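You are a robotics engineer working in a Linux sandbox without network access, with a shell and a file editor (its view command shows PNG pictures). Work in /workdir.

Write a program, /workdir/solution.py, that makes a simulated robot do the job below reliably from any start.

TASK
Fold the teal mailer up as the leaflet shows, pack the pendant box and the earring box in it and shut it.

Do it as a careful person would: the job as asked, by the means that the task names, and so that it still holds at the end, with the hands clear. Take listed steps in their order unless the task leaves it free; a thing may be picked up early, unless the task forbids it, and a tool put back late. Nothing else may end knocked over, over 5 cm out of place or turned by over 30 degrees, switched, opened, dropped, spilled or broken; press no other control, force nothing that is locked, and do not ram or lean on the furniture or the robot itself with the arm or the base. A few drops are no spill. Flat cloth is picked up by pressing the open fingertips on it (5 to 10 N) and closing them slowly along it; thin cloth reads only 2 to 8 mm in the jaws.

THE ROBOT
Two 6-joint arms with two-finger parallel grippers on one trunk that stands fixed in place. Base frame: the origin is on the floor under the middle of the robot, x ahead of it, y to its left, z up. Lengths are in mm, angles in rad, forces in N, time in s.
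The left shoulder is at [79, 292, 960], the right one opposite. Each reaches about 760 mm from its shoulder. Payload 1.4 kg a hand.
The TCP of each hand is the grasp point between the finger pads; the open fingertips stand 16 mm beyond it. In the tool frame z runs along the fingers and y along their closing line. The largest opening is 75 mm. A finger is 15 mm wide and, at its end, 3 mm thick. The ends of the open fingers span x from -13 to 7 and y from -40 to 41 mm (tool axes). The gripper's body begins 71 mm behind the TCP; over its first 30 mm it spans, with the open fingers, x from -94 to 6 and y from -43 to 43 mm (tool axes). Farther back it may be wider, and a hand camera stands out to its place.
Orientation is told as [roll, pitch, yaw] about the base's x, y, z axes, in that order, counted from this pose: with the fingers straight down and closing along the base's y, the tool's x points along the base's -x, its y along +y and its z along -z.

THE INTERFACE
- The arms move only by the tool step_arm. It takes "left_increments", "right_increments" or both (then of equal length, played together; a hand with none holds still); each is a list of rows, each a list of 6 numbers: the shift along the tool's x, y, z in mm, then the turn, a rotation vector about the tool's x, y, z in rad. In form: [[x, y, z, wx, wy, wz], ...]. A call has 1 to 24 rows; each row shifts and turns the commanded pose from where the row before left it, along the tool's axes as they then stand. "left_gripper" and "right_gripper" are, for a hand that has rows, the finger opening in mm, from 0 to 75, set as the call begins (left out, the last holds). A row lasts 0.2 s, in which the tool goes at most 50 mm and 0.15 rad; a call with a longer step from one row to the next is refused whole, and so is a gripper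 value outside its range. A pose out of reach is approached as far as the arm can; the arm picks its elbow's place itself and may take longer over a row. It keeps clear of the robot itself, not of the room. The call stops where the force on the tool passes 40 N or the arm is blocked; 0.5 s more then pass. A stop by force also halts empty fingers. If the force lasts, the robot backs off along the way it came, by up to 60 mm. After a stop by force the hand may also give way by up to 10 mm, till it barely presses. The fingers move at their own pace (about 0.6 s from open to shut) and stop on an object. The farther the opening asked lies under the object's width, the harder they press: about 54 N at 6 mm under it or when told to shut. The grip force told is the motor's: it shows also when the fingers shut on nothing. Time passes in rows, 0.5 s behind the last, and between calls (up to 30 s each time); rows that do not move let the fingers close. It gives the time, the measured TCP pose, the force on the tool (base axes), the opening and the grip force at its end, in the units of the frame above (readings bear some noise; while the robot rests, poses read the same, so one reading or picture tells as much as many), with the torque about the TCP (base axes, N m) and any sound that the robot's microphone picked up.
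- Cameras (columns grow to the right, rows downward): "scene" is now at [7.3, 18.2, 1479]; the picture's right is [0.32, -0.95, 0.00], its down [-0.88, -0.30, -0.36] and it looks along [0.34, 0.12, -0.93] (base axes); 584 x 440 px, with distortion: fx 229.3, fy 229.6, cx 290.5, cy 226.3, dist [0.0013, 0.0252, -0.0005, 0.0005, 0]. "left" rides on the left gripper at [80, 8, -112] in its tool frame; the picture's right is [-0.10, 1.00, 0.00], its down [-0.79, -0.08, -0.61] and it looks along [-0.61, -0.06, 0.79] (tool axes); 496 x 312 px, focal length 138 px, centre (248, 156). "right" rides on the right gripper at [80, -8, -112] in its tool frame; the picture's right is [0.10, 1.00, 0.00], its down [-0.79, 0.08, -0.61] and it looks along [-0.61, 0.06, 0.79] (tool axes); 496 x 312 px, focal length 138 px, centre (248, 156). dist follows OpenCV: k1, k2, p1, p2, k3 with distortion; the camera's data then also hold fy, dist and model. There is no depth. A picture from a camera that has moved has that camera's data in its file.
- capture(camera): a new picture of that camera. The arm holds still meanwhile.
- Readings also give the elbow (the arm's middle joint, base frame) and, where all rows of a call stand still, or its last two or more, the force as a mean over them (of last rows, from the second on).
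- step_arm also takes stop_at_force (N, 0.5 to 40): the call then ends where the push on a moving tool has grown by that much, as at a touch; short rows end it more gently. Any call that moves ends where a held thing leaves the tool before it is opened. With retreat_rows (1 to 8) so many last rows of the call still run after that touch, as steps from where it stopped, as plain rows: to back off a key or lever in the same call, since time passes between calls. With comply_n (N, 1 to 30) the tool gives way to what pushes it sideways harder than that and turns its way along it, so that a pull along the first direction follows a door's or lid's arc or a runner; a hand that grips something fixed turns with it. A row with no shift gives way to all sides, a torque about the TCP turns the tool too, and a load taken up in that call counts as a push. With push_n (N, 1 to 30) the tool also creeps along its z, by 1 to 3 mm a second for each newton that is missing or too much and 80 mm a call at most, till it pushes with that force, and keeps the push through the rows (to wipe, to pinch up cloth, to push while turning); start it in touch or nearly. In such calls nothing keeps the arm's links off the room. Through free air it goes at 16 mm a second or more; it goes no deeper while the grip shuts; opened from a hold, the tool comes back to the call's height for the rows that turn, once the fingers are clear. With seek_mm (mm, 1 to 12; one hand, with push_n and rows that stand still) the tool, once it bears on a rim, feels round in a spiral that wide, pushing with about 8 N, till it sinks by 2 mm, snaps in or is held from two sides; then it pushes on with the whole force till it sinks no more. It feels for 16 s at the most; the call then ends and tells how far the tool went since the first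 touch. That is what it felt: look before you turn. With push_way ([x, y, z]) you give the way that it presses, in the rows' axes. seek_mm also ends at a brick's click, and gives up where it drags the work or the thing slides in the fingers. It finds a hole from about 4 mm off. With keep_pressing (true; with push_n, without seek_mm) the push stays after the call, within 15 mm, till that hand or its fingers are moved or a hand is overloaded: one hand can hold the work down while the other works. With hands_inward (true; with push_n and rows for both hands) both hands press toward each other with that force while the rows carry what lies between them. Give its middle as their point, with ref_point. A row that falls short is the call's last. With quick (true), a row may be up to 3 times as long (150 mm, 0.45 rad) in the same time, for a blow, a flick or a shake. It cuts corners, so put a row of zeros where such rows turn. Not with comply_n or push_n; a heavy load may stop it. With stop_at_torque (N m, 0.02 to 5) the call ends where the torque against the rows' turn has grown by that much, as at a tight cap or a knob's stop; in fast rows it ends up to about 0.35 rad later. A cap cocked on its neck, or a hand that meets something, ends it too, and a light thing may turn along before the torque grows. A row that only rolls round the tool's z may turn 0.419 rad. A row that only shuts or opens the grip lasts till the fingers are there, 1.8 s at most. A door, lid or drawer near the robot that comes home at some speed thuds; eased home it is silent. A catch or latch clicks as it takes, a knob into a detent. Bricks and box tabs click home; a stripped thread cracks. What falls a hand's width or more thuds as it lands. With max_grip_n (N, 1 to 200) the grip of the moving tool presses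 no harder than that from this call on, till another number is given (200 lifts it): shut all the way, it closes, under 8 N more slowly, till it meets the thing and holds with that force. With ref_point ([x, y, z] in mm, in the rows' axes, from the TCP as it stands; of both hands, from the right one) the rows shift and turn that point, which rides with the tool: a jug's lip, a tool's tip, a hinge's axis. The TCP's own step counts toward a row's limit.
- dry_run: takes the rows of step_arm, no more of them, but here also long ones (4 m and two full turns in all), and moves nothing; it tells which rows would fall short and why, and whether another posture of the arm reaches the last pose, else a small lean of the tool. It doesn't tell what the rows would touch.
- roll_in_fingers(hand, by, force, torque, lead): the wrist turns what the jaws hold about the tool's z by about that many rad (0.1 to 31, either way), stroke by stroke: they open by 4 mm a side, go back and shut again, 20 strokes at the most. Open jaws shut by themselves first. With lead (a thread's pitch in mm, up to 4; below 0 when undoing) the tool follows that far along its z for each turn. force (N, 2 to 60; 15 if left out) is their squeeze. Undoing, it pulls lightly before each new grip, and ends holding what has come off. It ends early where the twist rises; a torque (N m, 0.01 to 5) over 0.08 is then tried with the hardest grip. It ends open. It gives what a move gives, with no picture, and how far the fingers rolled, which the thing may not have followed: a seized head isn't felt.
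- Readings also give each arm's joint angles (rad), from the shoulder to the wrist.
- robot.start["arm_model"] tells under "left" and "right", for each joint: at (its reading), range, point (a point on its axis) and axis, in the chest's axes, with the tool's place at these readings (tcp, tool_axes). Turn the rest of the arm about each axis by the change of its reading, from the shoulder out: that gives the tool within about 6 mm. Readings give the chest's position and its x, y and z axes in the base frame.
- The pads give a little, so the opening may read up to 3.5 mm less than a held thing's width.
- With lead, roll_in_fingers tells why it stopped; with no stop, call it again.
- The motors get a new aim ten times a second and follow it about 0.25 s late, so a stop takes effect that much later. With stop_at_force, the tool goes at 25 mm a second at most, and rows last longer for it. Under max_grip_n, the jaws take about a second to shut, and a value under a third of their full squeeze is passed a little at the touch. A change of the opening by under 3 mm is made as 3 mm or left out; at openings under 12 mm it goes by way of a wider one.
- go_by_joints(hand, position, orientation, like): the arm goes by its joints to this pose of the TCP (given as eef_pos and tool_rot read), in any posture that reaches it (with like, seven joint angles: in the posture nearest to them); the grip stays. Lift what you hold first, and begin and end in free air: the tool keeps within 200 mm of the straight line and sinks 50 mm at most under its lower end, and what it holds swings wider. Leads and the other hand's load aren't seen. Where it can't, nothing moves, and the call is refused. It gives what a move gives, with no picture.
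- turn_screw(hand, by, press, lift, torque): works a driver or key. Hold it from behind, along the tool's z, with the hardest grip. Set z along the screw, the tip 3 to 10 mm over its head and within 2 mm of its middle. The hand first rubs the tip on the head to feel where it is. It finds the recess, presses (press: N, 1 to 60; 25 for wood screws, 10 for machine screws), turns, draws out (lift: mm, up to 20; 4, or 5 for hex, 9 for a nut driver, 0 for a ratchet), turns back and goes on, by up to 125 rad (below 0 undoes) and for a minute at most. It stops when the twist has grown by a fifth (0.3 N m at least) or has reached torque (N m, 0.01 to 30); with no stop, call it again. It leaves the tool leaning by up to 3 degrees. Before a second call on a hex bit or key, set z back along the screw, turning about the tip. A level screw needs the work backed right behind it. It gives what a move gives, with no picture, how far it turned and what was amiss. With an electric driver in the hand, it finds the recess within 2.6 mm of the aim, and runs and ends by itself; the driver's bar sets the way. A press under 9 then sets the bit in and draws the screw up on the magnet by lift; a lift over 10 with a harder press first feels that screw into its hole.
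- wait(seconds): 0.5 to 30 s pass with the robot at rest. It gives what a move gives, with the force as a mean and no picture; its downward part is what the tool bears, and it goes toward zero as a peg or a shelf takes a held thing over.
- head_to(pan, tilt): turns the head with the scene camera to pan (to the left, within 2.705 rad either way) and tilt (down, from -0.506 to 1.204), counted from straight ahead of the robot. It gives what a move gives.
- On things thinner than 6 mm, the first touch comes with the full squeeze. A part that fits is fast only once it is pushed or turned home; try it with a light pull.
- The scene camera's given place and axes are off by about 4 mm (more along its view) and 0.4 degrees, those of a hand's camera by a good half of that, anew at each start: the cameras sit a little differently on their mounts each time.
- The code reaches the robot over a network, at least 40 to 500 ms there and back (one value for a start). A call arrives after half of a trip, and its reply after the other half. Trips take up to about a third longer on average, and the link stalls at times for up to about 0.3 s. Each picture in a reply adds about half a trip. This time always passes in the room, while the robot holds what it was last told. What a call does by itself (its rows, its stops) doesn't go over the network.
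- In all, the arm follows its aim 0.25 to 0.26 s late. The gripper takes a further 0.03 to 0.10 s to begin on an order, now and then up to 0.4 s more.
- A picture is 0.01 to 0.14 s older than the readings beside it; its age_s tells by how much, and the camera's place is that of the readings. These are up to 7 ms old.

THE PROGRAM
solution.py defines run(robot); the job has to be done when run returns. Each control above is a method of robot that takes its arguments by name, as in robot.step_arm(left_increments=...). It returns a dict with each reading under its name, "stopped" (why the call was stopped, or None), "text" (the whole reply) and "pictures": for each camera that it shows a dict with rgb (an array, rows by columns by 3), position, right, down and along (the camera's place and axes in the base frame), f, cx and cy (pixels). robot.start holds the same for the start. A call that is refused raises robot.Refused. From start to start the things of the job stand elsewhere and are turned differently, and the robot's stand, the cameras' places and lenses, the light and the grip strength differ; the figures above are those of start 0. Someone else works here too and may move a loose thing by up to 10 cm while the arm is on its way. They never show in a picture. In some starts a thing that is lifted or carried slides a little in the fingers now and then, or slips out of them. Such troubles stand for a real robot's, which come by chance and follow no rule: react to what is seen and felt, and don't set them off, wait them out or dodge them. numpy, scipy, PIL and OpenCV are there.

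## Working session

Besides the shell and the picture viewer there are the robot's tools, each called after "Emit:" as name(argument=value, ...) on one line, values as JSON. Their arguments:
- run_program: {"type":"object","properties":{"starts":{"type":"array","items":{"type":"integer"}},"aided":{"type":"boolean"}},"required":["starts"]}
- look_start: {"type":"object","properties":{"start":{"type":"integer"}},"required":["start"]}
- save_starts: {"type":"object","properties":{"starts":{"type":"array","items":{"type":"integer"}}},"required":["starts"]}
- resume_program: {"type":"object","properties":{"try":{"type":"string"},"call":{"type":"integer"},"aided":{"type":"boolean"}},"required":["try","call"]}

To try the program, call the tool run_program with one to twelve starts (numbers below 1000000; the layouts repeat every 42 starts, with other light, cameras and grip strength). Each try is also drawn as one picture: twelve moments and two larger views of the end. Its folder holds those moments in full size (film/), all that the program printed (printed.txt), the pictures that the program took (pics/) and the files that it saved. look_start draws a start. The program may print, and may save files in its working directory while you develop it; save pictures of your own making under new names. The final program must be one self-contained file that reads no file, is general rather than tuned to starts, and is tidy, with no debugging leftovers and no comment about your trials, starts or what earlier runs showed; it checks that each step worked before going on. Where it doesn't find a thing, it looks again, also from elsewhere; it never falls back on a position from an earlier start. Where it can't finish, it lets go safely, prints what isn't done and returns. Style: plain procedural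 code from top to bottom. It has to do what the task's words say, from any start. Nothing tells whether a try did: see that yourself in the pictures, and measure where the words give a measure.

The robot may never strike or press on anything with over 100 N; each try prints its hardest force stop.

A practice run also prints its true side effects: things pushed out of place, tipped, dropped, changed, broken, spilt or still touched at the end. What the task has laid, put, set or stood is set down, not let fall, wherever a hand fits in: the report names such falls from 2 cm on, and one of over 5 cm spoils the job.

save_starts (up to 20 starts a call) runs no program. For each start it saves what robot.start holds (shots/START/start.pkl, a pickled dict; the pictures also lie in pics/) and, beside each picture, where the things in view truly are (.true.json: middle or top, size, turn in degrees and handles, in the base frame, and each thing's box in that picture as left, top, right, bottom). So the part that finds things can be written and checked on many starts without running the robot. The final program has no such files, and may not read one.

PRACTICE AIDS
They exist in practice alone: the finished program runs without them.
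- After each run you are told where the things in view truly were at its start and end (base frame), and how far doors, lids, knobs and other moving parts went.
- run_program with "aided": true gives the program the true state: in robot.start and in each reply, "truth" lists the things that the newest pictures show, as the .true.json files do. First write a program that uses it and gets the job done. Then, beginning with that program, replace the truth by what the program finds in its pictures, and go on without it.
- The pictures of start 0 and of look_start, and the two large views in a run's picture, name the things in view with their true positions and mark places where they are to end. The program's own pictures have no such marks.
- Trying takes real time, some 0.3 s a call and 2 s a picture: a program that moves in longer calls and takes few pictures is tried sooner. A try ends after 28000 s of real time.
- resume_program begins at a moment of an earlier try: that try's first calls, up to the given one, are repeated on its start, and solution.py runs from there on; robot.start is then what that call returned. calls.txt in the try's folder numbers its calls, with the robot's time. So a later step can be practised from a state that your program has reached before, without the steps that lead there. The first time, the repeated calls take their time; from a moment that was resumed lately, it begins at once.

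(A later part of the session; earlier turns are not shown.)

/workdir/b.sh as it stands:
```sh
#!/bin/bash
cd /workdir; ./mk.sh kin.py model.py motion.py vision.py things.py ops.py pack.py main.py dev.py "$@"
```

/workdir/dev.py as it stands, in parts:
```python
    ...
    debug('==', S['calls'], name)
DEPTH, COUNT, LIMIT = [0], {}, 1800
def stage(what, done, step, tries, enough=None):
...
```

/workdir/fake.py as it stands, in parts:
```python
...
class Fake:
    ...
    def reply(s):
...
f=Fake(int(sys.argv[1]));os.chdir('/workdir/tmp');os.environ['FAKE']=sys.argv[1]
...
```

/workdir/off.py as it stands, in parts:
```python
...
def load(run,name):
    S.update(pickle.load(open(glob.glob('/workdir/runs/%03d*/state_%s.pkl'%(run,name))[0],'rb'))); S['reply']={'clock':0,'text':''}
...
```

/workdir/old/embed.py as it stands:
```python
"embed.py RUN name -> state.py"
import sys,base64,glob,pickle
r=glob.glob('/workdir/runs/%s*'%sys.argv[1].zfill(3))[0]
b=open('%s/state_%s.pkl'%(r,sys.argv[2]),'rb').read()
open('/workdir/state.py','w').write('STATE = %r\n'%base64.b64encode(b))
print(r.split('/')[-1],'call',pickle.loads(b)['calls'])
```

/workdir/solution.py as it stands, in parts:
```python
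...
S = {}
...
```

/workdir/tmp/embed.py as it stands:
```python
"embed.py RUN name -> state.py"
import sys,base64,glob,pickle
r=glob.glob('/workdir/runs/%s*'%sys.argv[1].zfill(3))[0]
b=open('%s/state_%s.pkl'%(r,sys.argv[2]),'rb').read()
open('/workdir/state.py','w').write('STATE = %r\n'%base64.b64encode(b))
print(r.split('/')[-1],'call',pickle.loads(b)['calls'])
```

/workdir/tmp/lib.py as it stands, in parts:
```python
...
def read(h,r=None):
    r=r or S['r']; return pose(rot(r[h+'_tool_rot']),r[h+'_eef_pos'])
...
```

```bash
cd /workdir && sed -n 431,860p ops.py
```

```text
            cost += 20 * np.maximum(0.4 + paths[:, -1, :3, 2] @ mailer()[:3, :3] @ job['leaning'], 0)
        if 'under' in job:
            back = -paths[:, 1, :3, 2] @ mailer()[:3, :3]
            cost += 0.6 * np.maximum(np.degrees(np.arctan2(back[:, 2], back[:, :2] @ unit(job['entry'][:2]))) - job['under'], 0)
            cost += 2 * np.maximum(lead(paths[:, 1], [0, 0, 1]) - 3.2, 0)
        return rate(hand, paths, 0, shapes, cost, beside, job.get('touching', family(job['panel'])))

    figures, mark = search([-270, -270, 0, 0, *[-40] * 3, *[-20] * 3, *low], [180, 180, 88, 1, *[40] * 3, *[20] * 3, *high], judge, 2500, 12, seed)
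    return mark, figures, push_paths(job, figures[None])[0][0, 1:]


def stamp(hand, start, end, normal, most, deep):
    """Press from start to end and then straight down with up to most N, step by step, till the hand bears enough or has sunk deep past end."""
    forces = np.linspace(0, most, most // 6 + 2)[1:]
    for T, force in zip([*between(start, end, 4), *[end] * len(forces)], np.r_[np.zeros(4), forces]):
        move(hand, T, [0, 0, -force], speed=6, rest=1)
        sunk = (where(hand) - end)[:3, 3] @ normal
        debug('   stamp', force, sunk, described(where(hand)), S['reply'][hand + '_force'])
        if np.linalg.norm(S['reply'][hand + '_force']) > (30 if force else 27) or force and sunk > deep:
            break


def press(hand, make_job, figures):
    """Lead a panel through the job's shapes with the shut fingers. Gives the job, the path and the panel's normals."""
    path = push_paths(make_job(), figures[None])[0][0]
    approach(hand, np.vstack([shift(0, 0, max(TABLE + 15 - path[0, 2, 3], 0)) @ path[:1], path]), 0)
    look_again(hand)
    job = make_job()
    entry, *path = push_paths(job, figures[None])[0][0]
    path, normals, forces = np.array(path), faces(job)[:, :3, 2], push_forces(job)
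    debug('push', hand, described(path[0]), described(path[(len(path) - 1) // 2]), described(path[-1]))
    settle(hand, shift(0, 0, 3) @ entry)
    move(hand, [entry, path[0]], speed=7)
    entered = described(where(hand))
    held, weight = S['goal'][other(hand)]
    for steps in np.array_split(np.arange(len(path) - ('stamp' in job)), 2):
        braced = weight[:3] - forces[steps] * [0.8, 0.8, 0] * (other(hand) in S['hold'])
        drive({hand: aim_along(hand, path[steps], forces[steps]), other(hand): aim_along(other(hand), [held] * len(steps), braced)},
              speed=job.get('speed', 10))
        entered += described(where(hand))
    if 'stamp' in job:
        stamp(hand, *path[-2:], normals[-1], *job['stamp'])
    debug('   got', entered, S['reply'][hand + '_force'])
    peek(hand, next(iter(job['bends'])))
    return job, path, normals, (held, weight)


def push(hand, make_job, figures):
    """Overbend a crease, and let it come back to rest."""
    job, path, normals, holding = press(hand, make_job, figures)
    crease, bent = next(iter(job['bends'].items()))
    rest = max(set_after(min(bent[-1], 156)), angle(crease))
    pause(1)
    steps = np.arange(len(bent) - 2, max(np.searchsorted(bent, rest - 4) - 2, -1), -1)
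    easing = job['force'] * normals[steps] * np.maximum(bent[steps, None] - rest, 0) / (bent[-1] - rest)
    drive({hand: aim_along(hand, path[steps], easing), other(hand): aim_along(other(hand), *holding)}, speed=10)
    move(hand, shift(*(-6 * normals[steps[-1]])) @ path[steps[-1]] @ shift(0, 0, -15), speed=20)
    S['x'][SLOT[crease]] = rest
    look(crease, *[name for name in family(crease)[1:] if 'ear' in name])


def stroke(hand, make_job, figures):
    """Push a panel to where it stays by itself."""
    job, path, normals, holding = press(hand, make_job, figures)
    clear = shift(*(-12 * normals[-1])) @ path[-1]
    drive({hand: aim_along(hand, clear), other(hand): aim_along(other(hand), *holding)}, speed=4)
    move(hand, clear @ shift(0, 0, -30), speed=15)
    S['x'][:22] = shape(job['bends'])[-1]
    look(job['panel'], otherwise=job.get('otherwise'))


def fork_paths(job, figures):
    """Paths on which the nearly shut fingers slip over a panel's edge, turn with it and come off again.
    Also gives how deep the panel sits between them."""
    frames = panel(job['panel'], shape(job['bends']))
    way, first, last, out, along = figures.T[:, :, None]
    slant = first + (last - first) * np.linspace(0, 1, len(frames))
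    local = shift(out, along) @ turn(2, slant) @ turn(1, -90) @ turn(2, 90 * np.sign(way))
    lines = BORDER[INDEX[job['panel']]]
    depth = (-(local[..., :2, 3] @ lines[:, :2].T + lines[:, 2]) / np.maximum(-local[..., :2, 2] @ lines[:, :2].T, 0.01)).min(-1)
    paths = frames @ local
    clear = paths @ shift(0, 0, -depth - 16)
    return np.concatenate([clear[:, :1], paths, clear[:, -1:]], 1), depth


def plan_fork(hand, job, beside=None, seed=None):
    shapes = shape(job['bends'])

    def judge(figures):
        paths, depth = fork_paths(job, figures)
        cost = 0.6 * np.maximum(np.abs(depth - 29).max(1) - 3, 0) + 0.03 * np.abs(figures[:, 1] - figures[:, 2]) + 0.01 * np.abs(figures[:, 1])
        marks = rate(hand, paths[:, 1:-1], 3, shapes, cost, beside, [job['panel']])
        good = marks > -999
        ends = rate(hand, paths[good][:, [0, 1, -2, -1]], FORK_OPEN, shapes[[0, 0, -1, -1]], cost[good], beside, [job['panel']], False)
        marks[good] = np.minimum(marks[good], ends)
        return marks

    figures, mark = search([-1, -110, -110, 20, -job['width']], [1, 110, 110, 36, job['width']], judge, 4000, 9, seed)
    return mark, figures, fork_paths(job, figures[None])[0][0, 1:-1]


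def fork(hand, make_job, figures):
    """Bend a crease with its panel held lightly between the fingers."""
    approach(hand, fork_paths(make_job(), figures[None])[0][0], FORK_OPEN)
    look_again(hand)
    job = make_job()
    entry, *path, out = fork_paths(job, figures[None])[0][0]
    debug('fork', hand, figures, described(path[0]), described(path[-1]))
    settle(hand, entry)
    move(hand, path[0], speed=10)
    move(hand, path[0], grip=0, max_grip_n=12, rest=5)
    if S['reply'][hand + '_width'] < 0.8:
        raise Trouble('the %s hand missed the %s' % (hand, job['panel']))
    move(hand, path[1:-2], speed=10, rest=5)
    debug('   got', described(where(hand)), described(path[-3]), S['reply'][hand + '_force'], S['reply'][hand + '_width'], S['reply'][hand + '_grasp_force'])
    peek(hand, job['panel'])
    move(hand, path[-2:], speed=10)
    move(hand, path[-1], grip=FORK_OPEN, max_grip_n=200)
    move(hand, out, speed=12)
    S['x'][:22] = shape(job['bends'])[-1]
    look(*[name for name in job['bends'] if name != 'tilt'])


def plan_fold(hand, job, attempts=3):
    """Work for this hand and a hold by the other that keep clear of each other: by how much they beat a fair mark, the hold, the work."""
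    def holding(path):
        beside = None if path is None else joints_for(hand, path)
        if not job['pins']:
            return 99, None
        if job['pins'][0] in HOLDS:
            return HOLDS[job['pins'][0]][0](other(hand), shape(job['bends']), beside)
        loads = ((inv(mailer()) @ path)[:, :3, 3], push_forces(job) @ mailer()[:3, :3]) if 'force' in job else None
        return max((plan_pin(other(hand), spots, shape(job['bends']), beside, loads=loads) for spots in job['pins']), key=lambda plan: plan[0])

    plan, fair, found = job.get('how', PUSH)[0], job.get('fair', 2), []
    for attempt in range(attempts):
        hold_first = job['pins'] == [CLAMP] and attempt == 0
        mark, figures, path = (99, None, None) if hold_first else plan(hand, job)
        held, place = holding(path)
        if not hold_first:
            found.append((min(mark, held) - fair, place, figures))
        if hold_first or held < min(mark, 5):
            mark, figures, path = plan(hand, job, joints_for(other(hand), mailer() @ place), figures)
            held, place = holding(path)
            found.append((min(mark, held) - fair, place, figures))
        debug('plan', hand, job['panel'], 'work %.0f pin %.0f' % (mark, held))
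        if max(mark for mark, *_ in found) > 0:
            break
    return max(found, key=lambda plan: plan[0])


def ease(hand, job):
    free = card_room(shape(job['bends'])).min()
    return free if free < 0 else plan_fold(hand, job, 1)[0]


def fold(hand, make_job, leeway):
    """One hand pins the mailer, the other does the job. Tells whether they could, with so much less than a fair mark."""
    helper, job, mark = other(hand), make_job(), -99
    plan, act = job.get('how', PUSH)
    fair = job.get('fair', 2)
    if card_room(shape(job['bends'])).min() < -leeway:
        return False
    if still_holds(helper, job['pins'], shape(job['bends'])):
        mark, figures, _ = plan(hand, job, S['q'][helper])
        debug('plan', hand, job['panel'], 'work %.0f, same pin' % mark)
    if mark < fair + 2:
        mark, place, figures = plan_fold(hand, job)
        if mark < -leeway:
            return False
        let_go(hand)
        if not job['pins']:
            park(helper)
        elif job['pins'][0] in HOLDS:
            HOLDS[job['pins'][0]][1](helper, place)
        else:
            pin(helper, place, 21)
        figures = plan(hand, make_job(), S['q'][helper], figures)[1]
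    act(hand, make_job, figures)
    return True


PUSH, STROKE, FORK = (plan_push, push), (plan_push, stroke), (plan_fork, fork)


def run_to(crease, most, least=-70, count=8, early=0):
    return {crease: np.linspace(max(angle(crease) - early, least), most, count), 'tilt': np.zeros(count)}


def overbend(wall, most, *run):
    """The run of a wall that is bent far over; the side walls, which lie flat, turn its ears back meanwhile."""
    bends = run_to(wall, most, *run)
    back = np.interp(bends[wall], [134, 146, 160], [0, -22, -73])
    return bends | {ear: np.minimum(angle(ear), back) for ear in family(wall) if 'ear' in ear}


def riding(name, count=8):
    """The angles of a flap that rides on the fingers while they scoop under it."""
    return {name: np.linspace(max(angle(name), 42), max(angle(name), 30), count)}


def scoop_job(most=96):
    return dict(panel='lid', bends=run_to('back wall', most, 4) | riding('left lid wing'), spots=[(-98, 162), (-92, 176)], force=1.3,
                inward=(20, 0), soon=3.5, entry=(-52, 0, 0), under=33, pins=[((-20, -30), (74, 30))])


def back_job(most=159):
    return dict(panel='lid', bends=overbend('back wall', most), spots=[(-62, 120), (30, 128)], inward=(0, -26), wide=True, force=1.6,
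                touching=['lid', 'back wall'], fair=-6, stamp=(33, 0), pins=[STRIP['right']], leaning=(0, 1, 0))


def front_job(most=158):
    job = dict(panel='front wall', force=2.2, touching=['front wall'], fair=-3, stamp=(23, 6), pins=[((-60, 0), (60, 24))], leaning=(0, -1, 0))
    if angle('front wall') > 45:
        return job | dict(bends=overbend('front wall', most, 0, 10), spots=[(24, -102), (60, -98)], entry=(0, -12, -4))
    return job | dict(bends=overbend('front wall', most, 8, 10, 4), spots=[(24, -109), (60, -109)], inward=(0, 7), soon=2.5, flank=10,
                      entry=(0, -17, 6), under=60, snug=1.3 * (np.arange(10) < 3))


def upright_job(wall, side):
    job = dict(panel=wall, bends=run_to(wall, 94, count=4), force=1.2, fair=-2, pins=[STRIP[other(side)]])
    if 'back' in wall:
        return job | dict(spots=[(-75, 90), (75, 136)], wide=True)
    return job | dict(spots=[(-75, -100), (75, -90)])


def across(side):
    """Where to hold the mailer for work on this side."""
    return [CLAMP if rolled(other(side)) else ((35 * SIDE[side] - 35, -30), (35 * SIDE[side] + 35, 25))]


def wing_job(side, most=160):
    x, wing = -SIDE[side], side + ' lid wing'
    return dict(panel=wing, bends=run_to(wing, most) | {'lid': angle('lid') + np.array([0, 5, 6, 4, 1, -3, -6, -8])},
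                spots=[(114 * x, 148), (117 * x, 156)], inward=(3 * x, 6), force=1.9, flank=2, pins=[CLAMP])


def there_and_back(crease, most, rest):
    return {crease: np.r_[np.linspace(angle(crease), most, 5), (most + rest) / 2, rest], 'tilt': np.zeros(7)}


def flatten_job(side, most=-29):
    """The wing may be pushed only once a side holds the back wall; before, it is turned between the fingers."""
    x, wing = -SIDE[side], side + ' lid wing'
    bends = there_and_back(wing, most, -6)
    if not rolled(other(side)):
        return dict(how=FORK, panel=wing, bends=bends, width=25, pins=[STRIP[other(side)]] + across(side))
    return dict(how=STROKE, panel=wing, bends=bends | {'lid': angle('lid') - np.array([0, 3, 6, 8, 9, 5, 0])}, backward=True, wide=True,
                spots=[(114 * x, 158), (120 * x, 172)], force=1.4, flank=2, fair=-4, pins=across(side))


def tuck_job(most=108, lean=-20):
    """The lid is leaned back meanwhile, which brings the whole turn within the wrist's range."""
    lid = np.interp(np.arange(7), [0, 4, 6], [angle('lid'), lean, -5])
    return dict(how=FORK, panel='tuck flap', bends=there_and_back('tuck flap', most, 56) | {'lid': lid}, width=58, pins=[CLAMP])


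def ear_job(name, most=153):
    x, y = -SIDE[name.split()[0]], 1 if 'back' in name else -1
    return dict(panel=name, bends=run_to(name, most, count=9), spots=[(122 * x, 64 * y), (128 * x, 69 * y)], force=1.0, flank=1,
                pins=across(name.split()[0]))


def side_job(side):
    x, outer, most = -SIDE[side], side + ' outer wall', 91
    job = dict(panel=outer, force=2.0, pins=across(side))
    if angle(outer) > 30:
        return job | dict(bends=run_to(outer, most), spots=[(136 * x, -25), (144 * x, 25)])
    return job | dict(bends=run_to(outer, most, 5) | riding(side + ' inner wall'), spots=[(172 * x, -25), (177 * x, 25)], inward=(-32 * x, 0), entry=(62 * x, 0, 0), under=35)


# ---------------------------------------------------------------- rolling a side wall

# Step by step: the opening, the angles of outer wall, wall top and inner wall, and where the fingertip is on the inner wall.
BITE = np.array([[60, 0, 0, 0, 29, 16], [60, 0, 0, 0, 29, 5], [60, 75, 6, 26, 27, 5], [58, 90, 19, 38, 28, 4], [54, 90, 45, 42, 34, 3],
                 [53, 90, 70, 42, 43, 3], [48, 90, 94, 42, 51, 2], [37, 90, 96, 54, 52, 2], [26, 90, 92, 72, 53, 2], [10.5, 90, 82, 98, 52, 2]])


# To seat the tab: how far the hand rolls inward as it presses down, and how hard it grips meanwhile.
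SEATING = [(7, 15), (-3, 8), (10, 22), (-4, 7), (13, 30), (-4, 6), (15, 38), (0, 6), (9, 12)]


def bite_paths(job, figures):
    """The open fingers lay the inner wall over with one tip and come down astride the outer wall.
    Where the inner wall hangs over already, the other tip has to raise the outer wall. Also gives the openings."""
    x, shapes = -SIDE[job['panel'].split()[0]], shape(job['bends'])
    way, ahead, y, swing, roll = figures.T[:, :, None]
    early = np.array([1, 1, 1, 1, 0.6, 0.3, 0, 0, 0, 0])
    R = mailer() @ turn(1, x * roll * early) @ turn(2, swing * early) @ turn(0, ahead) @ stance(90 * np.sign(way))
    tips = (panel(job['panel'], shapes) @ shift(BITE[:, 4], x * y, -BITE[:, 5]))[..., :3, 3]
    outward, wall = -R[..., :3, 1] * np.sign(way)[..., None] * x, panel(job['panel'].replace('inner', 'outer'), shapes)
    span = (((wall[:, :3, 3] - tips) * wall[:, :3, 2]).sum(-1) - CARD) / (outward * wall[:, :3, 2]).sum(-1)
    openings = np.clip(span + np.r_[12, 4, np.zeros(8)] + 999 * (raised(job['panel']) < 70), BITE[-1, 0], BITE[:, 0])
    return pose(R, tips + outward * openings[..., None] / 2), openings


def plan_bite(hand, job, beside=None, seed=None):
    shapes = shape(job['bends'])

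    def judge(figures):
        paths, openings = bite_paths(job, figures)
        cost = 0.1 * np.abs(figures[:, 1:] - [10, 0, 0, 38]).sum(1)
        return np.min([rate(hand, paths[:, part], openings[:, part[1]].mean(), shapes[part], cost, beside, SIDE_WALLS) for part in ([0, 2, 3], [4, 5], [6, 7, 8])], 0)

    figures, mark = search([-1, -30, -22, -20, 25], [1, 45, 22, 20, 50], judge, 300, 7, seed)
    return mark, figures, bite_paths(job, figures[None])[0][0]


def bite(hand, make_job, figures):
    """Roll a side wall over the ears, till its tab sits in the slot."""
    (path,), (openings,) = bite_paths(make_job(), figures[None])
    approach(hand, path, openings[0])
    look_again(hand)
    job = make_job()
    (path,), (openings,) = bite_paths(job, figures[None])
    names = list(job['bends'])
    debug('bite', hand, figures, openings)
    settle(hand, path[0])
    forces = faces(job)[:, :3, :3] @ [0.7, 0, 1.6] * np.array([0, 0, 0.5, 1, 1, 0.6, 0, 0, 0, 0])[:, None]
    for T, opening, force in zip(path[1:-1], openings[1:-1], forces[1:-1]):
        move(hand, T, force, speed=8, grip=None if abs(opening - S['opening'][hand]) < 1 else opening, max_grip_n=15)
        if T is path[3] or np.allclose(T, path[3]): peek(hand, names[2])
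    peek(hand, names[2])
    S['clicked'] = False
    for force in (22, 45):
        move(hand, path[-1], grip=0, max_grip_n=force, speed=3, rest=8)
        debug('squeezed', S['reply'][hand + '_width'], S['reply'][hand + '_grasp_force'], described(where(hand)), S['reply'][hand + '_force'])
        peek(hand, names[2])
        if S['reply'][hand + '_width'] < 10.5:
            break
    held = pose(path[-1], where(hand)[:3, 3])
    for roll, grip in SEATING:
        held[2, 3] = np.clip(where(hand)[2, 3] + 2, TABLE + 11, held[2, 3])
        move(hand, pose(mailer() @ turn(1, roll * SIDE[hand]) @ inv(mailer()) @ held, held[:3, 3]), [0, 0, -17], grip=0, max_grip_n=grip, speed=3, rest=3)
        debug('seating', roll, grip, S['reply'][hand + '_width'], S['reply'][hand + '_grasp_force'], described(where(hand)), S['reply'][hand + '_force'])
        peek(hand, names[2])
        if S['clicked']:
            break
    move(hand, held, speed=6)
    move(hand, held, grip=34, max_grip_n=200)
    move(hand, held @ shift(0, 0, -75), speed=12)
    S['x'][:22] = shape(dict(zip(names + ['front wall', 'back wall'], (90, 81, 99, 89, 89))))
    if not S['clicked']:
        look(otherwise=dict(zip(names, (51, 53, 55))))
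    if angle(names[0]) > 80 and raised(names[2]) > 165:
        S['latched'].add(hand)
        look()


def bite_job(side):
    bends = {name: np.maximum(BITE[:, 1 + k], min(angle(name), 90)) for k, name in enumerate(family(side + ' outer wall'))}
    return dict(how=(plan_bite, bite), panel=side + ' inner wall', bends=bends, fair=-15,
                pins=[CLAMP if rolled(other(side)) else STRIP[other(side)]])


# ---------------------------------------------------------------- shutting the lid

# Step by step: the angles of lid and tuck flap, then how far along and how far off the flap and the lid the two fingertips are.
SHUT = np.array([[0, 55, 42, 14, 125, 24], [0, 55, 42, 2, 115, 20], [14, 66, 42, 0, 100, 14], [21, 85, 42, 0, 84, 7], [24, 103, 41, 0, 72, 0],
                 [36, 116, 38, 0, 72, 0], [50, 122, 36, 0, 72, 0], [65, 116, 33, 0, 72, 0], [74, 106, 20, 9, 70, 0], [82, 98, 9, 13, 68, 0],
                 [91, 90, -4, 14, 66, 0]])
SPRUNG = {'lid': 45, 'tuck flap': 55}


def shut_paths(job, figures):
    """The open fingers come down astride the crease of the tuck flap: one bends the flap in, the other presses the lid.
    Also gives the openings."""
    way, pitch, late, x, roll, swing = figures.T[:, :, None]
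    early = np.clip((7 - np.arange(len(SHUT))) / 3, 0, 1)
    front, rear = ((inv(mailer()) @ panel(name, shape(job['bends'])) @ shift(SHUT[:, k], 0, -CARD - SHUT[:, k + 1]))[:, :3, 3]
                   for k, name in ((2, 'tuck flap'), (4, 'lid')))
    opening = np.linalg.norm(rear - front, axis=1)
    roll = np.degrees(np.arcsin((rear - front)[:, 2] / opening)) + roll * np.clip((4 - np.arange(len(SHUT))) / 2, 0, 1)
    R = turn(2, swing * early) @ turn(0, roll) @ turn(1, late + (pitch - late) * early) @ stance(90 + 90 * np.sign(way))
    middle = front + R[..., :3, 1] * -np.sign(way)[..., None] * opening[:, None] / 2 + x[..., None] * [1, 0, 0]
    middle[..., 2] += 6 * np.abs(R[..., 2, 0])
    return mailer() @ pose(R, middle), opening


def plan_shut(hand, job, beside=None, seed=None):
    shapes = shape(job['bends'])

    def judge(figures):
        (paths, opening), cost = shut_paths(job, figures), 0.05 * np.abs(figures[:, 1:] - [0, 0, 0, 10, 0]).sum(1)
        return np.min([rate(hand, paths[:, part], opening[part[0]], shapes[part], cost, beside, ['lid', 'tuck flap', 'front wall'])
                       for part in ([0, 1, 2, 3], [4, 5, 6, 7], [8, 9, 10])], 0)

    figures, mark = search([-1, -50, -50, -30, 0, -12], [1, 50, 50, 30, 36, 12], judge, 500, 7, seed)
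    return mark, figures, shut_paths(job, figures[None])[0][0]


def shut(hand, make_job, figures):
    """Lead the tuck flap in behind the front wall and press the lid home."""
    approach(hand, shut_paths(make_job(), figures[None])[0][0], 58)
    look_again(hand)
    job = make_job()
    (path,), openings = shut_paths(job, figures[None])
    debug('shut', hand, figures)
    settle(hand, path[0])
    along = -panel('lid', shape(job['bends']))[:, :3, 0]
    for T, row, opening, way, bend, press in zip(path[1:], SHUT[1:], openings[1:], along[1:], [0, 0.4, 1.1, 1.8, 2.2, 2.3, 1.9, 0, 0, 0], [0, 0, 0, 0, 1, 1.5, 2, 4, 4.5, 8]):
        force = bend * way - [0, 0, press]
        drive({hand: aim_along(hand, T, force), other(hand): aim_along(other(hand), S['goal'][other(hand)][0], force * [-0.7, -0.7, 0])}, speed=6, **{hand + '_gripper': float(opening)})
        S['opening'][hand] = opening
        debug('shutting', row[:2], S['reply'][hand + '_width'], described(where(hand)), described(T))
        peek(hand, 'tuck flap')
        if np.linalg.norm((where(hand) - T)[:3, 3]) > 26:
            raise Trouble('the lid does not follow the hand')
    pause(2)
    move(hand, shift(0, 0, 30) @ path[-1], speed=8)
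    S['x'][:22] = shape({'lid': 90, 'tuck flap': 90})
    look(otherwise=SPRUNG)


def shut_job():
    bends = {name: np.r_[np.maximum(SHUT[:7, k], angle(name)), SHUT[7:, k]] for k, name in enumerate(('lid', 'tuck flap'))}
    for name in bends:
        bends[name][:2] = angle(name)
    return dict(how=(plan_shut, shut), panel='tuck flap', bends=bends, pins=[PROP])


def home_job():
    lid = np.linspace(min(angle('lid'), 85), 91, 4)
    bends = {'lid': lid, 'tuck flap': np.interp(lid, [55, 70, 91], [107, 103, 89]), 'tilt': 0 * lid}
    return dict(how=STROKE, panel='lid', bends=bends, spots=[(-25, 190), (25, 200)], force=1.5, flank=0, speed=5, stamp=(8, 9), pins=[], otherwise=SPRUNG)
```

```bash
cd /workdir && ./b.sh && cat fake.py | head -80; cat pack.py
```

```text
"ideal dummy robot: runs solution.py offline"
import sys,runpy,os,json,time
import util
from kin import *
class Fake:
    class Refused(Exception): pass
    def __init__(s,n):
        s.start=util.start(n);s.start['truth']=list(util.truth(n).values())
        s.T={h:reading(s.start,h) for h in HANDS};s.n=0;s.t=0;s.w={h:75 for h in HANDS}
    def reply(s):
        r=dict(stopped=None,text='heard: click',clock=s.t)
        for h in HANDS:
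            T=s.T[h]
            G=s.G['S']
            if np.any(G['goal'][h][1]) if 'goal' in G else False: T=forward(h,s.G['joints_for'](h,G['goal'][h][0]))
            elif 'aim' in G: T=forward(h,G['aim'][h])
            r[h+'_eef_pos']=T[:3,3]*1;r[h+'_tool_rot']=Rotation.from_matrix((T@DOWN)[:3,:3]).as_euler('xyz');r[h+'_force']=[0,0,0];r[h+'_width']=max(2.6,s.w[h],G['opening'][h] if G.get('load',{}).get(h) is not None else 0);r[h+'_grasp_force']=0;r[h+'_ft_torque']=[0,0,0]
        return r
    def step_arm(s,**k):
        s.n+=1;s.t+=.7
        for i in range(max(len(k.get(h+'_increments',[])) for h in HANDS)):
            s.t+=.2
            for h in HANDS:
                if h+'_increments' in k:
                    r=k[h+'_increments'][i];s.T[h]=s.T[h]@twist(r);s.w[h]=49 if k.get('max_grip_n')==30 else k.get(h+'_gripper',s.w[h])
                    assert np.linalg.norm(r[:3])<50 and np.linalg.norm(r[3:])<.15,r
        return s.reply()
    def go_by_joints(s,**k): return s.reply()
    def wait(s,**k): return s.reply()
    def capture(s,camera): return dict(pictures=s.start['pictures'],truth=s.start['truth'])
f=Fake(int(sys.argv[1]));os.chdir('/workdir/tmp');os.environ['FAKE']=sys.argv[1]
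f.G={};exec(compile(open(os.environ.get('SOL','/workdir/solution.py')).read(),'solution.py','exec'),f.G);t=time.time();f.G['run'](f);print('calls',f.n,'cpu',round(time.time()-t))
from ops import *


# ---------------------------------------------------------------- packing the boxes

CORNERS = np.array([(x, y, z) for x in (-1, 1) for y in (-1, 1) for z in (-1, 1)])


def in_tray(name):
    x, y, _ = (inv(mailer()) @ S['things'][name][0])[:3, 3]
    return abs(x) < 70 and abs(y) < 42 and name not in S['carried']


def seek(name, near, reach):
    """Look for a box from above, if need be from several sides."""
    tried = []
    for hand in ('right', 'right', 'left', 'right'):
        tried.append(overlook(hand, np.r_[near, TABLE + 20], 150 + 20 * len(tried), tried))
        views = pictures((hand, 'scene'))
        find_board(views, S['things']['board'][0][:2, 3], 120)
        if spotted(views, name, near, reach + 60 * len(tried)):
            return
    raise Trouble('the %s is not to be seen' % name)


def spotted(views, name, near, reach):
    mark = find_item(views, name, near, reach, 0.22)
    debug('   spot', name, mark, S['things'][name][0][:3, 3], item_truth(name))
    return mark > 0.22


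def check_place(name, hand):
    """With a hand about to touch a box: see where it is, and make sure that it is still there."""
    before = S['things'][name][0]
    if not spotted(pictures((hand, 'scene')), name, before[:2, 3], 130):
        seek(name, before[:2, 3], 130)
        raise Trouble('the %s was hidden' % name)
    frame, half = S['things'][name]
    turns = frame @ turn(2, np.arange(0, 360, 90 if half[0] == half[1] else 180))
    frame = turns[np.argmax(turns[:, :3, 0] @ before[:3, 0])]
    S['things'][name] = frame, half
    if np.linalg.norm(apply(frame, half) - apply(before, half)) > 22:
        raise Trouble('the %s has been moved' % name)
    return frame


def grips(name, figures):
    """Poses of the fingertips in a box's frame, as they come down and once they have shut."""
    half = ITEMS[name]
    quarter, skew, pitch, roll, along = figures.T
    quarter = 90 * np.floor(quarter) if half[0] == half[1] else 180 * np.floor(quarter / 2)
    height = 4 + 6 * np.abs(np.sin(np.radians(pitch))) + half[1] * np.abs(np.sin(np.radians(roll)))
    middle = turn(2, quarter) @ shift(along * (half[0] - 10), 0, height - half[2])
    return middle @ turn(2, skew) @ turn(0, roll) @ turn(1, pitch) @ DOWN, middle @ turn(1, pitch) @ DOWN


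def reaching(T):
    return np.stack([shift(0, 0, 24) @ T @ shift(0, 0, -30), T], -3)


def plan_grip(hand, name):
    def judge(figures):
        cost = np.abs(figures[:, 1:] - [0, -30, 0, 0]) @ [0.15, 0.08, 0.7, 1.5]
        return rate(hand, reaching(S['things'][name][0] @ grips(name, figures)[0]), 75, None, cost)

    figures, mark = search([0, -22, -50, -10, -1], [3.99, 22, 50, 10, 1], judge, 1000, 6)
    return mark, hand, figures


def plan_put(hand, name, held, tray):
    """Where to set a box down that is held so: in one half of the tray, or else on the table.
    Gives the mark and the box's pose in the mailer's frame."""
    half = ITEMS[name]
    others = [thing for key, thing in S['things'].items() if key != name]

    def frames(figures):
        x, y, quarter, yaw, pitch, roll = figures.T
        F = shift(x, y) @ turn(0, roll) @ turn(1, pitch) @ turn(2, 90 * np.floor(quarter) + yaw)
        return shift(0, 0, 2 * CARD * tray - apply(F, CORNERS * half)[..., 2].min(1)) @ F

    def judge(figures):
        F = frames(figures)
        corners, T = apply(F, CORNERS * half), mailer() @ F @ held
        placed = apply(mailer(), corners)
        free = np.min([box_distance(placed, *thing) for thing in others], (0, 2))
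        if tray:
            inner = (corners[..., 0] * np.sign(figures[:, :1])).min(1)
            cost = 2 * np.maximum(np.abs(corners[..., :2]) - [70, 41], 0).max(1).sum(1) + 0.3 * np.maximum(10 - inner, 0) + 2 * np.maximum(-5 - inner, 0)
            cost += 2 * np.maximum(9 - free, 0) + 0.05 * np.abs(figures[:, 3]) + 0.15 * np.abs(figures[:, 1] - 2)
        else:
            free = np.min([free, inland(placed).min(1), card_distance(panels(shape()), placed.mean(1)).min(0) - 70], 0)
            cost = np.maximum(35 - free, 0) + 0.05 * np.abs(np.linalg.norm(T[:, :2, 3] - [60, 300 * SIDE[hand]], axis=1) - 530)
            cost += 0.015 * np.linalg.norm(T[:, :3, 3] - where(hand)[:3, 3], axis=1)
        return rate(hand, shift(0, 0, [95 * tray, 40, 0]) @ T[:, None], 2 * half[1] + 4, None, cost + 0.25 * np.abs(figures[:, 4:]).sum(1))

    high = np.array([50, 20, 3.99, 20, 13, 13] if tray else [400, 300, 3.99, 45, 10, 10])
    figures, mark = search(-high * [1, 1, 0, 1, 1, 1], high, judge, 1500 if tray else 4000, 7)
    return mark, frames(figures[None])[0]


def pick(name, hand, figures):
    """Take a box by two opposite sides and lift it."""
    half = ITEMS[name]
    touch, held = (T[0] for T in grips(name, figures[None]))
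    approach(hand, reaching(S['things'][name][0] @ touch), 75)
    T = check_place(name, hand) @ touch
    settle(hand, shift(0, 0, 12) @ T @ shift(0, 0, -16))
    move(hand, T, speed=8)
    move(hand, T, grip=0, max_grip_n=30, rest=6)
    debug('pick', name, figures, (where(hand) - T)[:3, 3], S['reply'][hand + '_force'], S['reply'][hand + '_width'], S['reply'][hand + '_grasp_force'])
    spots = [(x, y, 0) for x in np.linspace(-1, 1, 4) * (half[0] - 8) for y in np.linspace(-1, 1, 3) * (half[1] - 8)]
    S['load'][hand] = np.c_[apply(inv(held), spots), np.full(len(spots), 11)]
    S['carried'][name], S['opening'][hand] = (hand, held), S['reply'][hand + '_width']
    del S['things'][name]
    if abs(S['opening'][hand] - 2 * half[1] - 1) < 7:
        move(hand, [shift(0, 0, 15) @ T, shift(0, 0, 30) @ T @ shift(0, 0, -25)], speed=10)


def put(name):
    """Set the carried box down in the tray, or where that cannot be done with this grip, on the table."""
    def check():
        if abs(S['reply'][hand + '_width'] - 2 * ITEMS[name][1] - 1) > 7:
            raise Trouble('the %s is not between the fingers' % name)

    hand, held = S['carried'][name]
    check()
    load = S['load'].pop(hand)
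    mark, place = plan_put(hand, name, held, True)
    if mark < -6:
        mark, place = max((mark, place), plan_put(hand, name, held, False), key=lambda plan: plan[0])
    S['load'][hand] = load
    debug('put', name, mark, described(mailer() @ place @ held))
    height = 80 if abs(place[0, 3]) < 70 and abs(place[1, 3]) < 42 else 30
    approach(hand, shift(0, 0, [height, 0]) @ mailer() @ place @ held, None)
    check()
    look_again(hand)
    T = mailer() @ place @ held
    settle(hand, shift(0, 0, height) @ T)
    move(hand, [shift(0, 0, 8) @ T, T], speed=9)
    move(hand, T, [0, 0, -1.5], speed=5)
    debug('   down', (where(hand) - T)[:3, 3], S['reply'][hand + '_force'], S['reply'][hand + '_width'])
    release(name)
    move(hand, shift(0, 0, [20, height + 15]) @ T, speed=12)
    if not spotted(pictures((hand, 'scene')), name, T[:2, 3], 70):
        seek(name, T[:2, 3], 70)


def release(name):
    hand, held = S['carried'].pop(name)
    del S['load'][hand]
    frame = where(hand) @ inv(held)
    S['things'][name] = pose(turn(2, np.degrees(np.arctan2(frame[1, 0], frame[0, 0]))), [*frame[:2, 3], TABLE + 2 * CARD + ITEMS[name][2]]), ITEMS[name]
    move(hand, S['goal'][hand][0], grip=min(S['opening'][hand] + 8, 75), max_grip_n=200, rest=2)


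def plan_drag(name, quarter):
    """How the shut right hand hooks one side of a box and draws it to where it can be gripped.
    Gives the mark for that and the later grip, the path in the box's frame and where the box should end."""
    frame, half = S['things'].pop(name)
    balls, gaps, side = hand_balls(0)[:36], np.arange(3, 34, 3), turn(2, quarter)
    out, wide, _ = np.abs(half @ side[:3, :3])

    def hooks(figures):
        yaw, toward, lean, along, stroke = figures.T
        R = inv(frame) @ stance(yaw, toward, lean)
        tried = pose(R[:, None], (side @ shift(out + gaps, along[:, None], half[2] - 9))[..., :3, 3])
        clear = (box_distance(apply(tried, balls[:, :3]), np.eye(4), half) - balls[:, 3]).min(-1) > 0
        touch = tried[np.arange(len(figures)), clear.argmax(1)]
        steps = shift([6, 6, 0, 0] - stroke[:, None] * [0, 0, 0.5, 1], 0, [26, 0, 0, 0])
        share = stroke / (1 + (along / 25) ** 2)  # a box that is drawn off its middle turns rather than follows
        after = frame @ side @ shift(-share) @ turn(2, np.degrees(share * along / 25 ** 2)) @ inv(side)
        return side @ steps @ inv(side) @ touch[:, None], after, ~clear.any(1)

    def judge(figures):
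        paths, after, jammed = hooks(figures)
        way = after[:, :2, 3] - [60, -300]
        awry = np.degrees(np.arccos(np.abs(unit(way)[:, None] @ after[:, :2, :1 + (half[0] == half[1])]).max((1, 2)).clip(0, 1)))
        cost = 0.15 * np.maximum(np.linalg.norm(way, axis=1) + 1.3 * np.maximum(awry - 12, 0) - 640, 0) + 99 * jammed + 0.03 * figures[:, 4]
        for key, thing in S['things'].items():
            if key == 'board' and frame[2, 3] > thing[0][2, 3] + half[2]:
                cost += 0.3 * np.maximum(np.abs(apply(inv(thing[0]), after[:, :3, 3])[:, :2]) - BOARD[:2] + 15, 0).sum(1)
            else:
                cost += 0.3 * np.maximum(5 - box_distance(apply(after, CORNERS * half), *thing).min(1), 0)
        return rate('right', frame @ paths, 0, None, cost + 0.2 * np.maximum(figures[:, 2] - 58, 0))

    figures, _ = search([-270, -270, 0, 8 - wide, 20], [90, 90, 72, wide - 8, 60], judge, 2500, 10)
    (path,), (after,), _ = hooks(figures[None])
    mark = rate('right', (frame @ path)[None], 0)[0]
    S['things'][name] = after, half
    mark = min(mark + 6, plan_grip('right', name)[0])
    S['things'][name] = frame, half
    return mark, name, path, after


def drag(name, path, after, hand='right'):
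    approach(hand, shift(0, 0, [15, 0]) @ S['things'][name][0] @ path[:2], 0)
    above, *path = check_place(name, hand) @ path
    settle(hand, above)
    move(hand, path, speed=7)
    debug('drag', name, described(where(hand)), described(path[-1]), S['reply'][hand + '_force'])
    move(hand, shift(*(0.15 * (path[0] - path[-1])[:3, 3] + [0, 0, 30])) @ path[-1], speed=10)
    S['things'][name] = after, ITEMS[name]
    seek(name, after[:2, 3], 20)


def pack_step():
    """Bring one more box a step nearer to the tray."""
    for name in S['carried']:
        return put(name)
    left = [name for name in ITEMS if not in_tray(name)]
    (mark, hand, figures), name = max(((plan_grip(hand, name), name) for name in left for hand in HANDS), key=lambda plan: plan[0][0])
    debug('grip', name, mark, hand, figures)
    if mark < 0:
        drawn, *way = max((plan_drag(name, quarter) for name in left for quarter in (0, 90, 180, 270)), key=lambda plan: plan[0])
        debug('drag', way[0], drawn)
        if drawn > mark + 4:
            return drag(*way)
    if mark < -35:
        raise Trouble('no hand can grip the ' + name)
    pick(name, hand, figures)
    put(name)
```

```bash
cd /workdir && cat embed.py; cat tmp/t1.py | head -40; python3 -m pyflakes solution.py 2>&1 | head; ls runs | tail -14; grep -h '==' runs/084_start92/out.txt | tr '\n' ';' | cut -c1-1500; echo; grep -h '==' runs/084_start95/out.txt | tr '\n' ';' | cut -c1-2000
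```

```text
"embed.py RUN call [RUN call ...] -> state.py"
import sys,base64,glob,pickle,json
out=[]
for run,call in zip(sys.argv[1::2],sys.argv[2::2]):
    r=glob.glob('/workdir/runs/%s*'%run.zfill(3))[0] if not glob.glob('/workdir/runs/'+run) else '/workdir/runs/'+run
    b=open('%s/state_%s.pkl'%(r,call),'rb').read(); s=pickle.loads(b)
    cams={}
    for n in ('scene','left','right'):
        j=json.load(open(sorted(glob.glob('%s/pics/*_%s.json'%(r,n)))[0])); cams[n]=(j['f'],j['cx'],j['cy'])
    out.append((s['reply']['clock'],cams,base64.b64encode(b)))
    print(r.split('/')[-1],'call',s['calls'],cams['scene'])
open('/workdir/state.py','w').write('STATE = %r\n'%out)
import sys; sys.path.insert(0,'/workdir')
from off import *
import time
def ld(run,name): S.update(pickle.load(open(f'/workdir/runs/{run}/state_{name}.pkl','rb'))); S['reply']={'clock':0,'text':''}
def pf(tag,hand,job):
    t=time.time(); ops.debug=lambda *a: out.append(a[-1]); out=[]
    m,place,fig=plan_fold(hand,job,2)
    print(tag,S['x'][:3].round(),'%.0f'%m,out,described(mailer()@place) if place is not None else '','%.0fs'%(time.time()-t),flush=True); return place,fig
if __name__=='__main__':
  for place in ((420,45,-78),(393,74,-86),(425,41,-87),(410,40,-68),(440,20,-75)):
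    ld('083_start47',595); S['x'][:3]=place; pf('side',  'right',side_job('right'))
    ld('083_start47',628); S['x'][:3]=place; pf('bite',  'right',bite_job('right'))
    ld('083_start47',522); S['x'][:3]=place; seta(bw=72,fw=76); pf('upb','left',upright_job('back wall','left')); pf('upf','left',upright_job('front wall','left'))
python3.13: No module named pyflakes
083_start8
083_start81
084_start101
084_start107
084_start109
084_start111
084_start116
084_start121
084_start123
084_start85
084_start86
084_start92
084_start95
084_start98
   0.0 == 0 find the mailer and the boxes;  57.9 == 27 slide the blank within reach; 110.8 == 62 slide the blank within reach; 110.8 == 62 fold the right inner wall; 140.8 == 81 fold the left inner wall; 230.9 == 134 fold the left lid wing; 257.9 == 151 fold the front wall; 284.7 == 167 fold the front wall; 310.3 == 183 fold the front wall; 457.0 == 250 fold the front wall; 564.1 == 311 fold the back wall; 634.5 == 340 fold the back wall; 681.5 == 368 fold the back wall; 706.5 == 383 flatten the left lid wing; 734.6 == 398 slide the tray within reach; 791.0 == 436 slide the tray within reach; 791.0 == 436 fold the left back ear; 838.8 == 463 fold the left back ear; 865.0 == 478 fold the left back ear; 892.5 == 494 fold the left back ear; 920.7 == 510 fold the left front ear;1043.0 == 569 fold the right back ear;1099.0 == 599 fold the right back ear;1123.2 == 614 fold the right front ear;1154.4 == 628 roll the left wall;1209.2 == 660 roll the left wall;1341.8 == 734 roll the right wall;1341.8 == 734 flatten the right lid wing;1387.5 == 744 flatten the right lid wing;1461.7 == 767 flatten the right lid wing;1552.2 == 798 roll the right wall;1552.2 == 798 flatten the right lid wing;1626.3 == 821 flatten the right lid wing;1666.3 == 831 flatten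 the right lid wing;1743.9 == 857 roll the right wall;1743.9 == 857 flatten the right lid wing;1785.4 == 867 flatten the right lid wing;1826.3 == 877 flatten the right lid wing;1826.3 == 877 take the hands clear;

   0.0 == 0 find the mailer and the boxes;  62.9 == 27 slide the blank within reach; 123.8 == 66 slide the blank within reach; 123.8 == 66 fold the right inner wall; 155.1 == 85 fold the left inner wall; 186.6 == 104 fold the left lid wing; 214.1 == 122 fold the front wall; 241.8 == 140 fold the front wall; 268.3 == 158 fold the front wall; 325.5 == 188 fold the back wall; 448.4 == 249 fold the back wall; 495.4 == 276 fold the back wall; 536.3 == 297 fold the back wall; 585.3 == 322 flatten the left lid wing; 710.2 == 386 slide the tray within reach; 754.5 == 419 slide the tray within reach; 754.5 == 419 fold the left back ear; 802.4 == 446 fold the left front ear; 862.2 == 473 fold the right back ear; 986.3 == 536 fold the right front ear;1011.9 == 552 roll the left wall;1071.3 == 584 roll the left wall;1265.5 == 695 roll the right wall;1318.1 == 725 roll the right wall;1378.8 == 761 find the boxes;1398.1 == 771 pack the boxes;1432.1 == 792 pack the boxes;1465.9 == 812 fold the tuck flap;1567.0 == 853 fold the left lid wing;1590.1 == 867 fold the right lid wing;1648.5 == 894 shut the lid;1709.2 == 935 take the hands clear;
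```

```bash
cd /workdir && sed -i 's/DEPTH, COUNT, LIMIT = \[0\], {}, 1800/DEPTH, COUNT, LIMIT = [0], {}, 2050/' dev.py && ./b.sh && export OMP_NUM_THREADS=1 OPENBLAS_NUM_THREADS=1
cat > tmp/fk.py <<'E'
import sys,os,pickle,time
sys.path.insert(0,'/workdir')
src=open('/workdir/fake.py').read().split("f.G={}")[0]
run,call,code=sys.argv[1:4]; sys.argv=[0,str(int(run.split('start')[1])%42)]
exec(src)
f.G={};exec(compile(open(os.environ.get('SOL','/workdir/solution.py')).read(),'solution.py','exec'),f.G);G=f.G;S=G['S']
S.update(pickle.load(open(f'/workdir/runs/{run}/state_{call}.pkl','rb')),robot=f,log=[],true={},calls=0)
f.T={h:G['forward'](h,S['sent'][h]) for h in G['HANDS']}; f.w=dict(S['opening']); G['note'](f.reply())
t=time.time(); exec(code,G); print('ok',code,round(time.time()-t))
E
(timeout 100 python3 -u tmp/fk.py 084_start95 158 "raise_front()" | tail -8 | cut -c1-150; timeout 100 python3 -u tmp/fk.py 084_start95 584 "roll_side('left')" | tail -4| cut -c1-150;  timeout 100 python3 -u tmp/fk.py 084_start95 894 "work('right', shut_job, LID_PLACE); shut_lid(); S['x'][SLOT['lid']]=70; S['x'][SLOT['tuck flap']]=100; shut_lid()" | tail -6| cut -c1-150) > tmp/a.txt 2>&1 &
(timeout 100 python3 -u tmp/fk.py 084_start95 276 "raise_back()" | tail -5| cut -c1-150; timeout 100 python3 -u tmp/fk.py 084_start92 734 "work('right',lambda:flatten_job('right'))" | tail -5| cut -c1-150; timeout 100 python3 -u tmp/fk.py 084_start95 27 "bring_to(FLAT_PLACE)" | tail -5| cut -c1-150 ) > tmp/b.txt 2>&1; wait; cat tmp/a.txt tmp/b.txt
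```

```text
  27.4    stamp 0.0 -6.6 (60 -10 30|y160 l38>-44) [0, 0, 0]
  28.5    stamp 0.0 -3.3 (60 -8 27|y159 l39>-45) [0, 0, 0]
  30.2    stamp 5.8 -0.0 (60 -6 24|y158 l39>-46) [0, 0, 0]
  31.9    stamp 11.5 -0.0 (60 -6 24|y158 l39>-46) [0, 0, 0]
  33.6    stamp 17.2 -0.0 (60 -6 24|y158 l39>-46) [0, 0, 0]
  35.3    stamp 23.0 -0.0 (60 -6 24|y158 l39>-46) [0, 0, 0]
  35.3    got (60 -128 14|y173 l38>-48)(60 -66 50|y171 l34>-39)(60 -14 35|y161 l38>-43) [0, 0, 0]
ok raise_front() 20
 104.6 bite left [ 0.6  6.   0.8 -0.5 37.3] [60.  60.  60.  58.  54.  53.  48.  37.  26.  10.5]
 120.6 squeezed 2.6 0 (-83 1 14|y90 l6>-90) [0, 0, 0]
 123.5 seating 7 15 2.6 0 (-83 1 14|y90 l9>-41) [0, 0, 0]
ok roll_side('left') 39
  77.4    stamp 0.0 -4.9 (0 -27 75|y44 l59>-178) [0, 0, 0]
  78.5    stamp 0.0 -2.5 (0 -27 73|y44 l59>-178) [0, 0, 0]
  79.8    stamp 4.0 0.0 (0 -28 70|y43 l60>-178) [0, 0, 0]
  81.1    stamp 8.0 0.0 (0 -28 70|y43 l60>-178) [0, 0, 0]
  81.1    got (-0 -16 113|y47 l59>180)(0 -24 90|y47 l59>-179)(0 -27 80|y45 l59>-179) [0, 0, 0]
ok work('right', shut_job, LID_PLACE); shut_lid(); S['x'][SLOT['lid']]=70; S['x'][SLOT['tuck flap']]=100; shut_lid() 13
  14.9    stamp 0.0 -4.8 (-16 10 27|y16 l41>135) [0, 0, 0]
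  16.0    stamp 0.0 -2.4 (-16 10 25|y16 l41>136) [0, 0, 0]
  17.5    stamp 5.5 0.0 (-16 9 22|y16 l41>137) [0, 0, 0]
  17.5    got (-16 80 73|y4 l57>133)(-16 31 60|y15 l48>129)(-16 11 32|y17 l42>132) [0, 0, 0]
ok raise_back() 4
   0.0 plan right right lid wing work 14 pin 15
  17.0 clamp left (-65 -51 35|y-0 l1>87) [0, 0, 0] 2.6 0
  22.1 push right (109 33 116|y-145 l70>-44) (117 67 113|y-146 l70>-26) (117 54 115|y-151 l71>-19)
  28.8    got (103 23 120|y-145 l70>-44)(117 67 113|y-146 l70>-26)(117 54 115|y-151 l71>-19) [0, 0, 0]
ok work('right',lambda:flatten_job('right')) 10
Traceback (most recent call last):
  File "/workdir/tmp/fk.py", line 9, in <module>
    t=time.time(); exec(code,G); print('ok',code,round(time.time()-t))
                   ~~~~^^^^^^^^
  File "<string>", line 1, in <module>
  File "solution.py", line 2140, in bring_to
    slide(place)
    ~~~~~^^^^^^^
  File "solution.py", line 1265, in slide
    pin('right', right, weight)
    ~~~^^^^^^^^^^^^^^^^^^^^^^^^
  File "solution.py", line 1132, in pin
    approach(hand, pin_paths(place[None], shape()[None])[0], PIN)
    ~~~~~~~~^^^^^^^^^^^^^^^^^^^^^^^^^^^^^^^^^^^^^^^^^^^^^^^^^^^^^
  File "solution.py", line 1065, in approach
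    travel(hand, path[0], opening)
    ~~~~~~^^^^^^^^^^^^^^^^^^^^^^^^
  File "solution.py", line 516, in travel
    path = route(hand, joints_for(hand, goal), opening)
  File "solution.py", line 481, in route
    raise Trouble('no room for the %s hand at its goal' % hand)
Trouble: no room for the right hand at its goal
   0.0 slide [388.7  55.2 -66.8] [306.1  89.8 -50.8] -10.2 14.7 13.8
```

```bash
cd /workdir && export OMP_NUM_THREADS=1 OPENBLAS_NUM_THREADS=1; sed -n '/^def room/,/^def arm_gap/p' model.py; sed -n '/^def arm_gap/,/^$/p' model.py; timeout 100 python3 -u tmp/fk.py 084_start95 27 "
r0=route
def route(hand,goal,opening):
    print(hand,room(hand,goal[None,None],opening),arm_gap(hand,goal[None],S['q'][other(hand)]),tip_pose(hand,goal)[:3,3],where(other(hand))[:3,3],S['hold'].keys()); return r0(hand,goal,opening)
bring_to(FLAT_PLACE)" 2>&1| grep -v '^ *[~^]*$' | tail -22| cut -c1-150; grep -m8 'slide\|pin' runs/084_start95/out.txt
```

```text
def room(hand, q, opening, shapes=None, touching=()):
    """Least free room (mm) along joint paths (..., K, 6); the fingertips may be nearer to the panels that they are to touch."""
    centres, radii, behind = body(hand, q, opening)
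    radii[WRIST] += 15
    near = np.maximum(0, 16 - 0.3 * behind) * bool(touching)
    slack = 0.3 * near - radii
    free = centres[..., 2] - TABLE + near - radii
    frames = panels(np.atleast_2d(shape() if shapes is None else shapes))
    free = np.minimum(free, (card_distance(frames, centres) + 0.7 * np.outer([name in touching for name in NAMES], near)).min(-2) + slack)
    for frame, half in S['things'].values():
        free = np.minimum(free, box_distance(centres, frame, half) + slack)
    free = np.minimum(free, np.where(np.arange(len(radii)) > 3, plate_distance(centres) - radii - 12, 99))
    limits = 2.5 * np.minimum(q - LOW, HIGH - q).min(-1)
    return np.minimum(free.min(-1), limits).min(-1)


def arm_gap(hand, q, other_q):
def arm_gap(hand, q, other_q):
    """Free room between the two arms, less a margin for the robot's own guard."""
    def coarse(hand, q):
        centres, radii, behind = body(hand, q, S['opening'][hand], links)
        keep = (behind > 70) | (np.arange(len(behind)) % 5 == 0)
        return centres[..., keep, :], radii[keep]

   0.0 slide [388.7  55.2 -66.8] [306.1  89.8 -50.8] -10.2 14.7 13.8
left [30.] [196.6] [300. 320. 970.] [359.6  -4.7 818.7] dict_keys([])
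right [29.1] [-51.] [355.6  37.  772. ] [233.7 183.1 818.4] dict_keys([])
Traceback (most recent call last):
  File "/workdir/tmp/fk.py", line 9, in <module>
    t=time.time(); exec(code,G); print('ok',code,round(time.time()-t))
  File "<string>", line 5, in <module>
  File "solution.py", line 2140, in bring_to
    slide(place)
  File "solution.py", line 1265, in slide
    pin('right', right, weight)
  File "solution.py", line 1132, in pin
    approach(hand, pin_paths(place[None], shape()[None])[0], PIN)
  File "solution.py", line 1065, in approach
    travel(hand, path[0], opening)
  File "solution.py", line 516, in travel
    path = route(hand, joints_for(hand, goal), opening)
  File "<string>", line 4, in route
  File "solution.py", line 481, in route
    raise Trouble('no room for the %s hand at its goal' % hand)
Trouble: no room for the right hand at its goal
  62.9 == 27 slide the blank within reach
  62.9 slide [390.6  58.9 -67.5] [317.6  76.6 -56. ] 0.0 14.7 14.4
  92.5 pin right (114 -48 2|y158 l1>53) [-0.6, -2.4, 8.9] dz -0.6 roll 0.9
 103.1 pin left (-36 151 4|y-45 l7>129) [-2.1, -1.4, 15.5] dz 0.6 roll -0.6
 123.8 == 66 slide the blank within reach
 268.3 plan right front wall work 9 pin 6
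 291.8 pin left (-61 27 3|y101 l31>100) [0.8, 0.6, 24.9] dz -0.3 roll 0.3
 325.5 plan left lid work -10 pin 4
```

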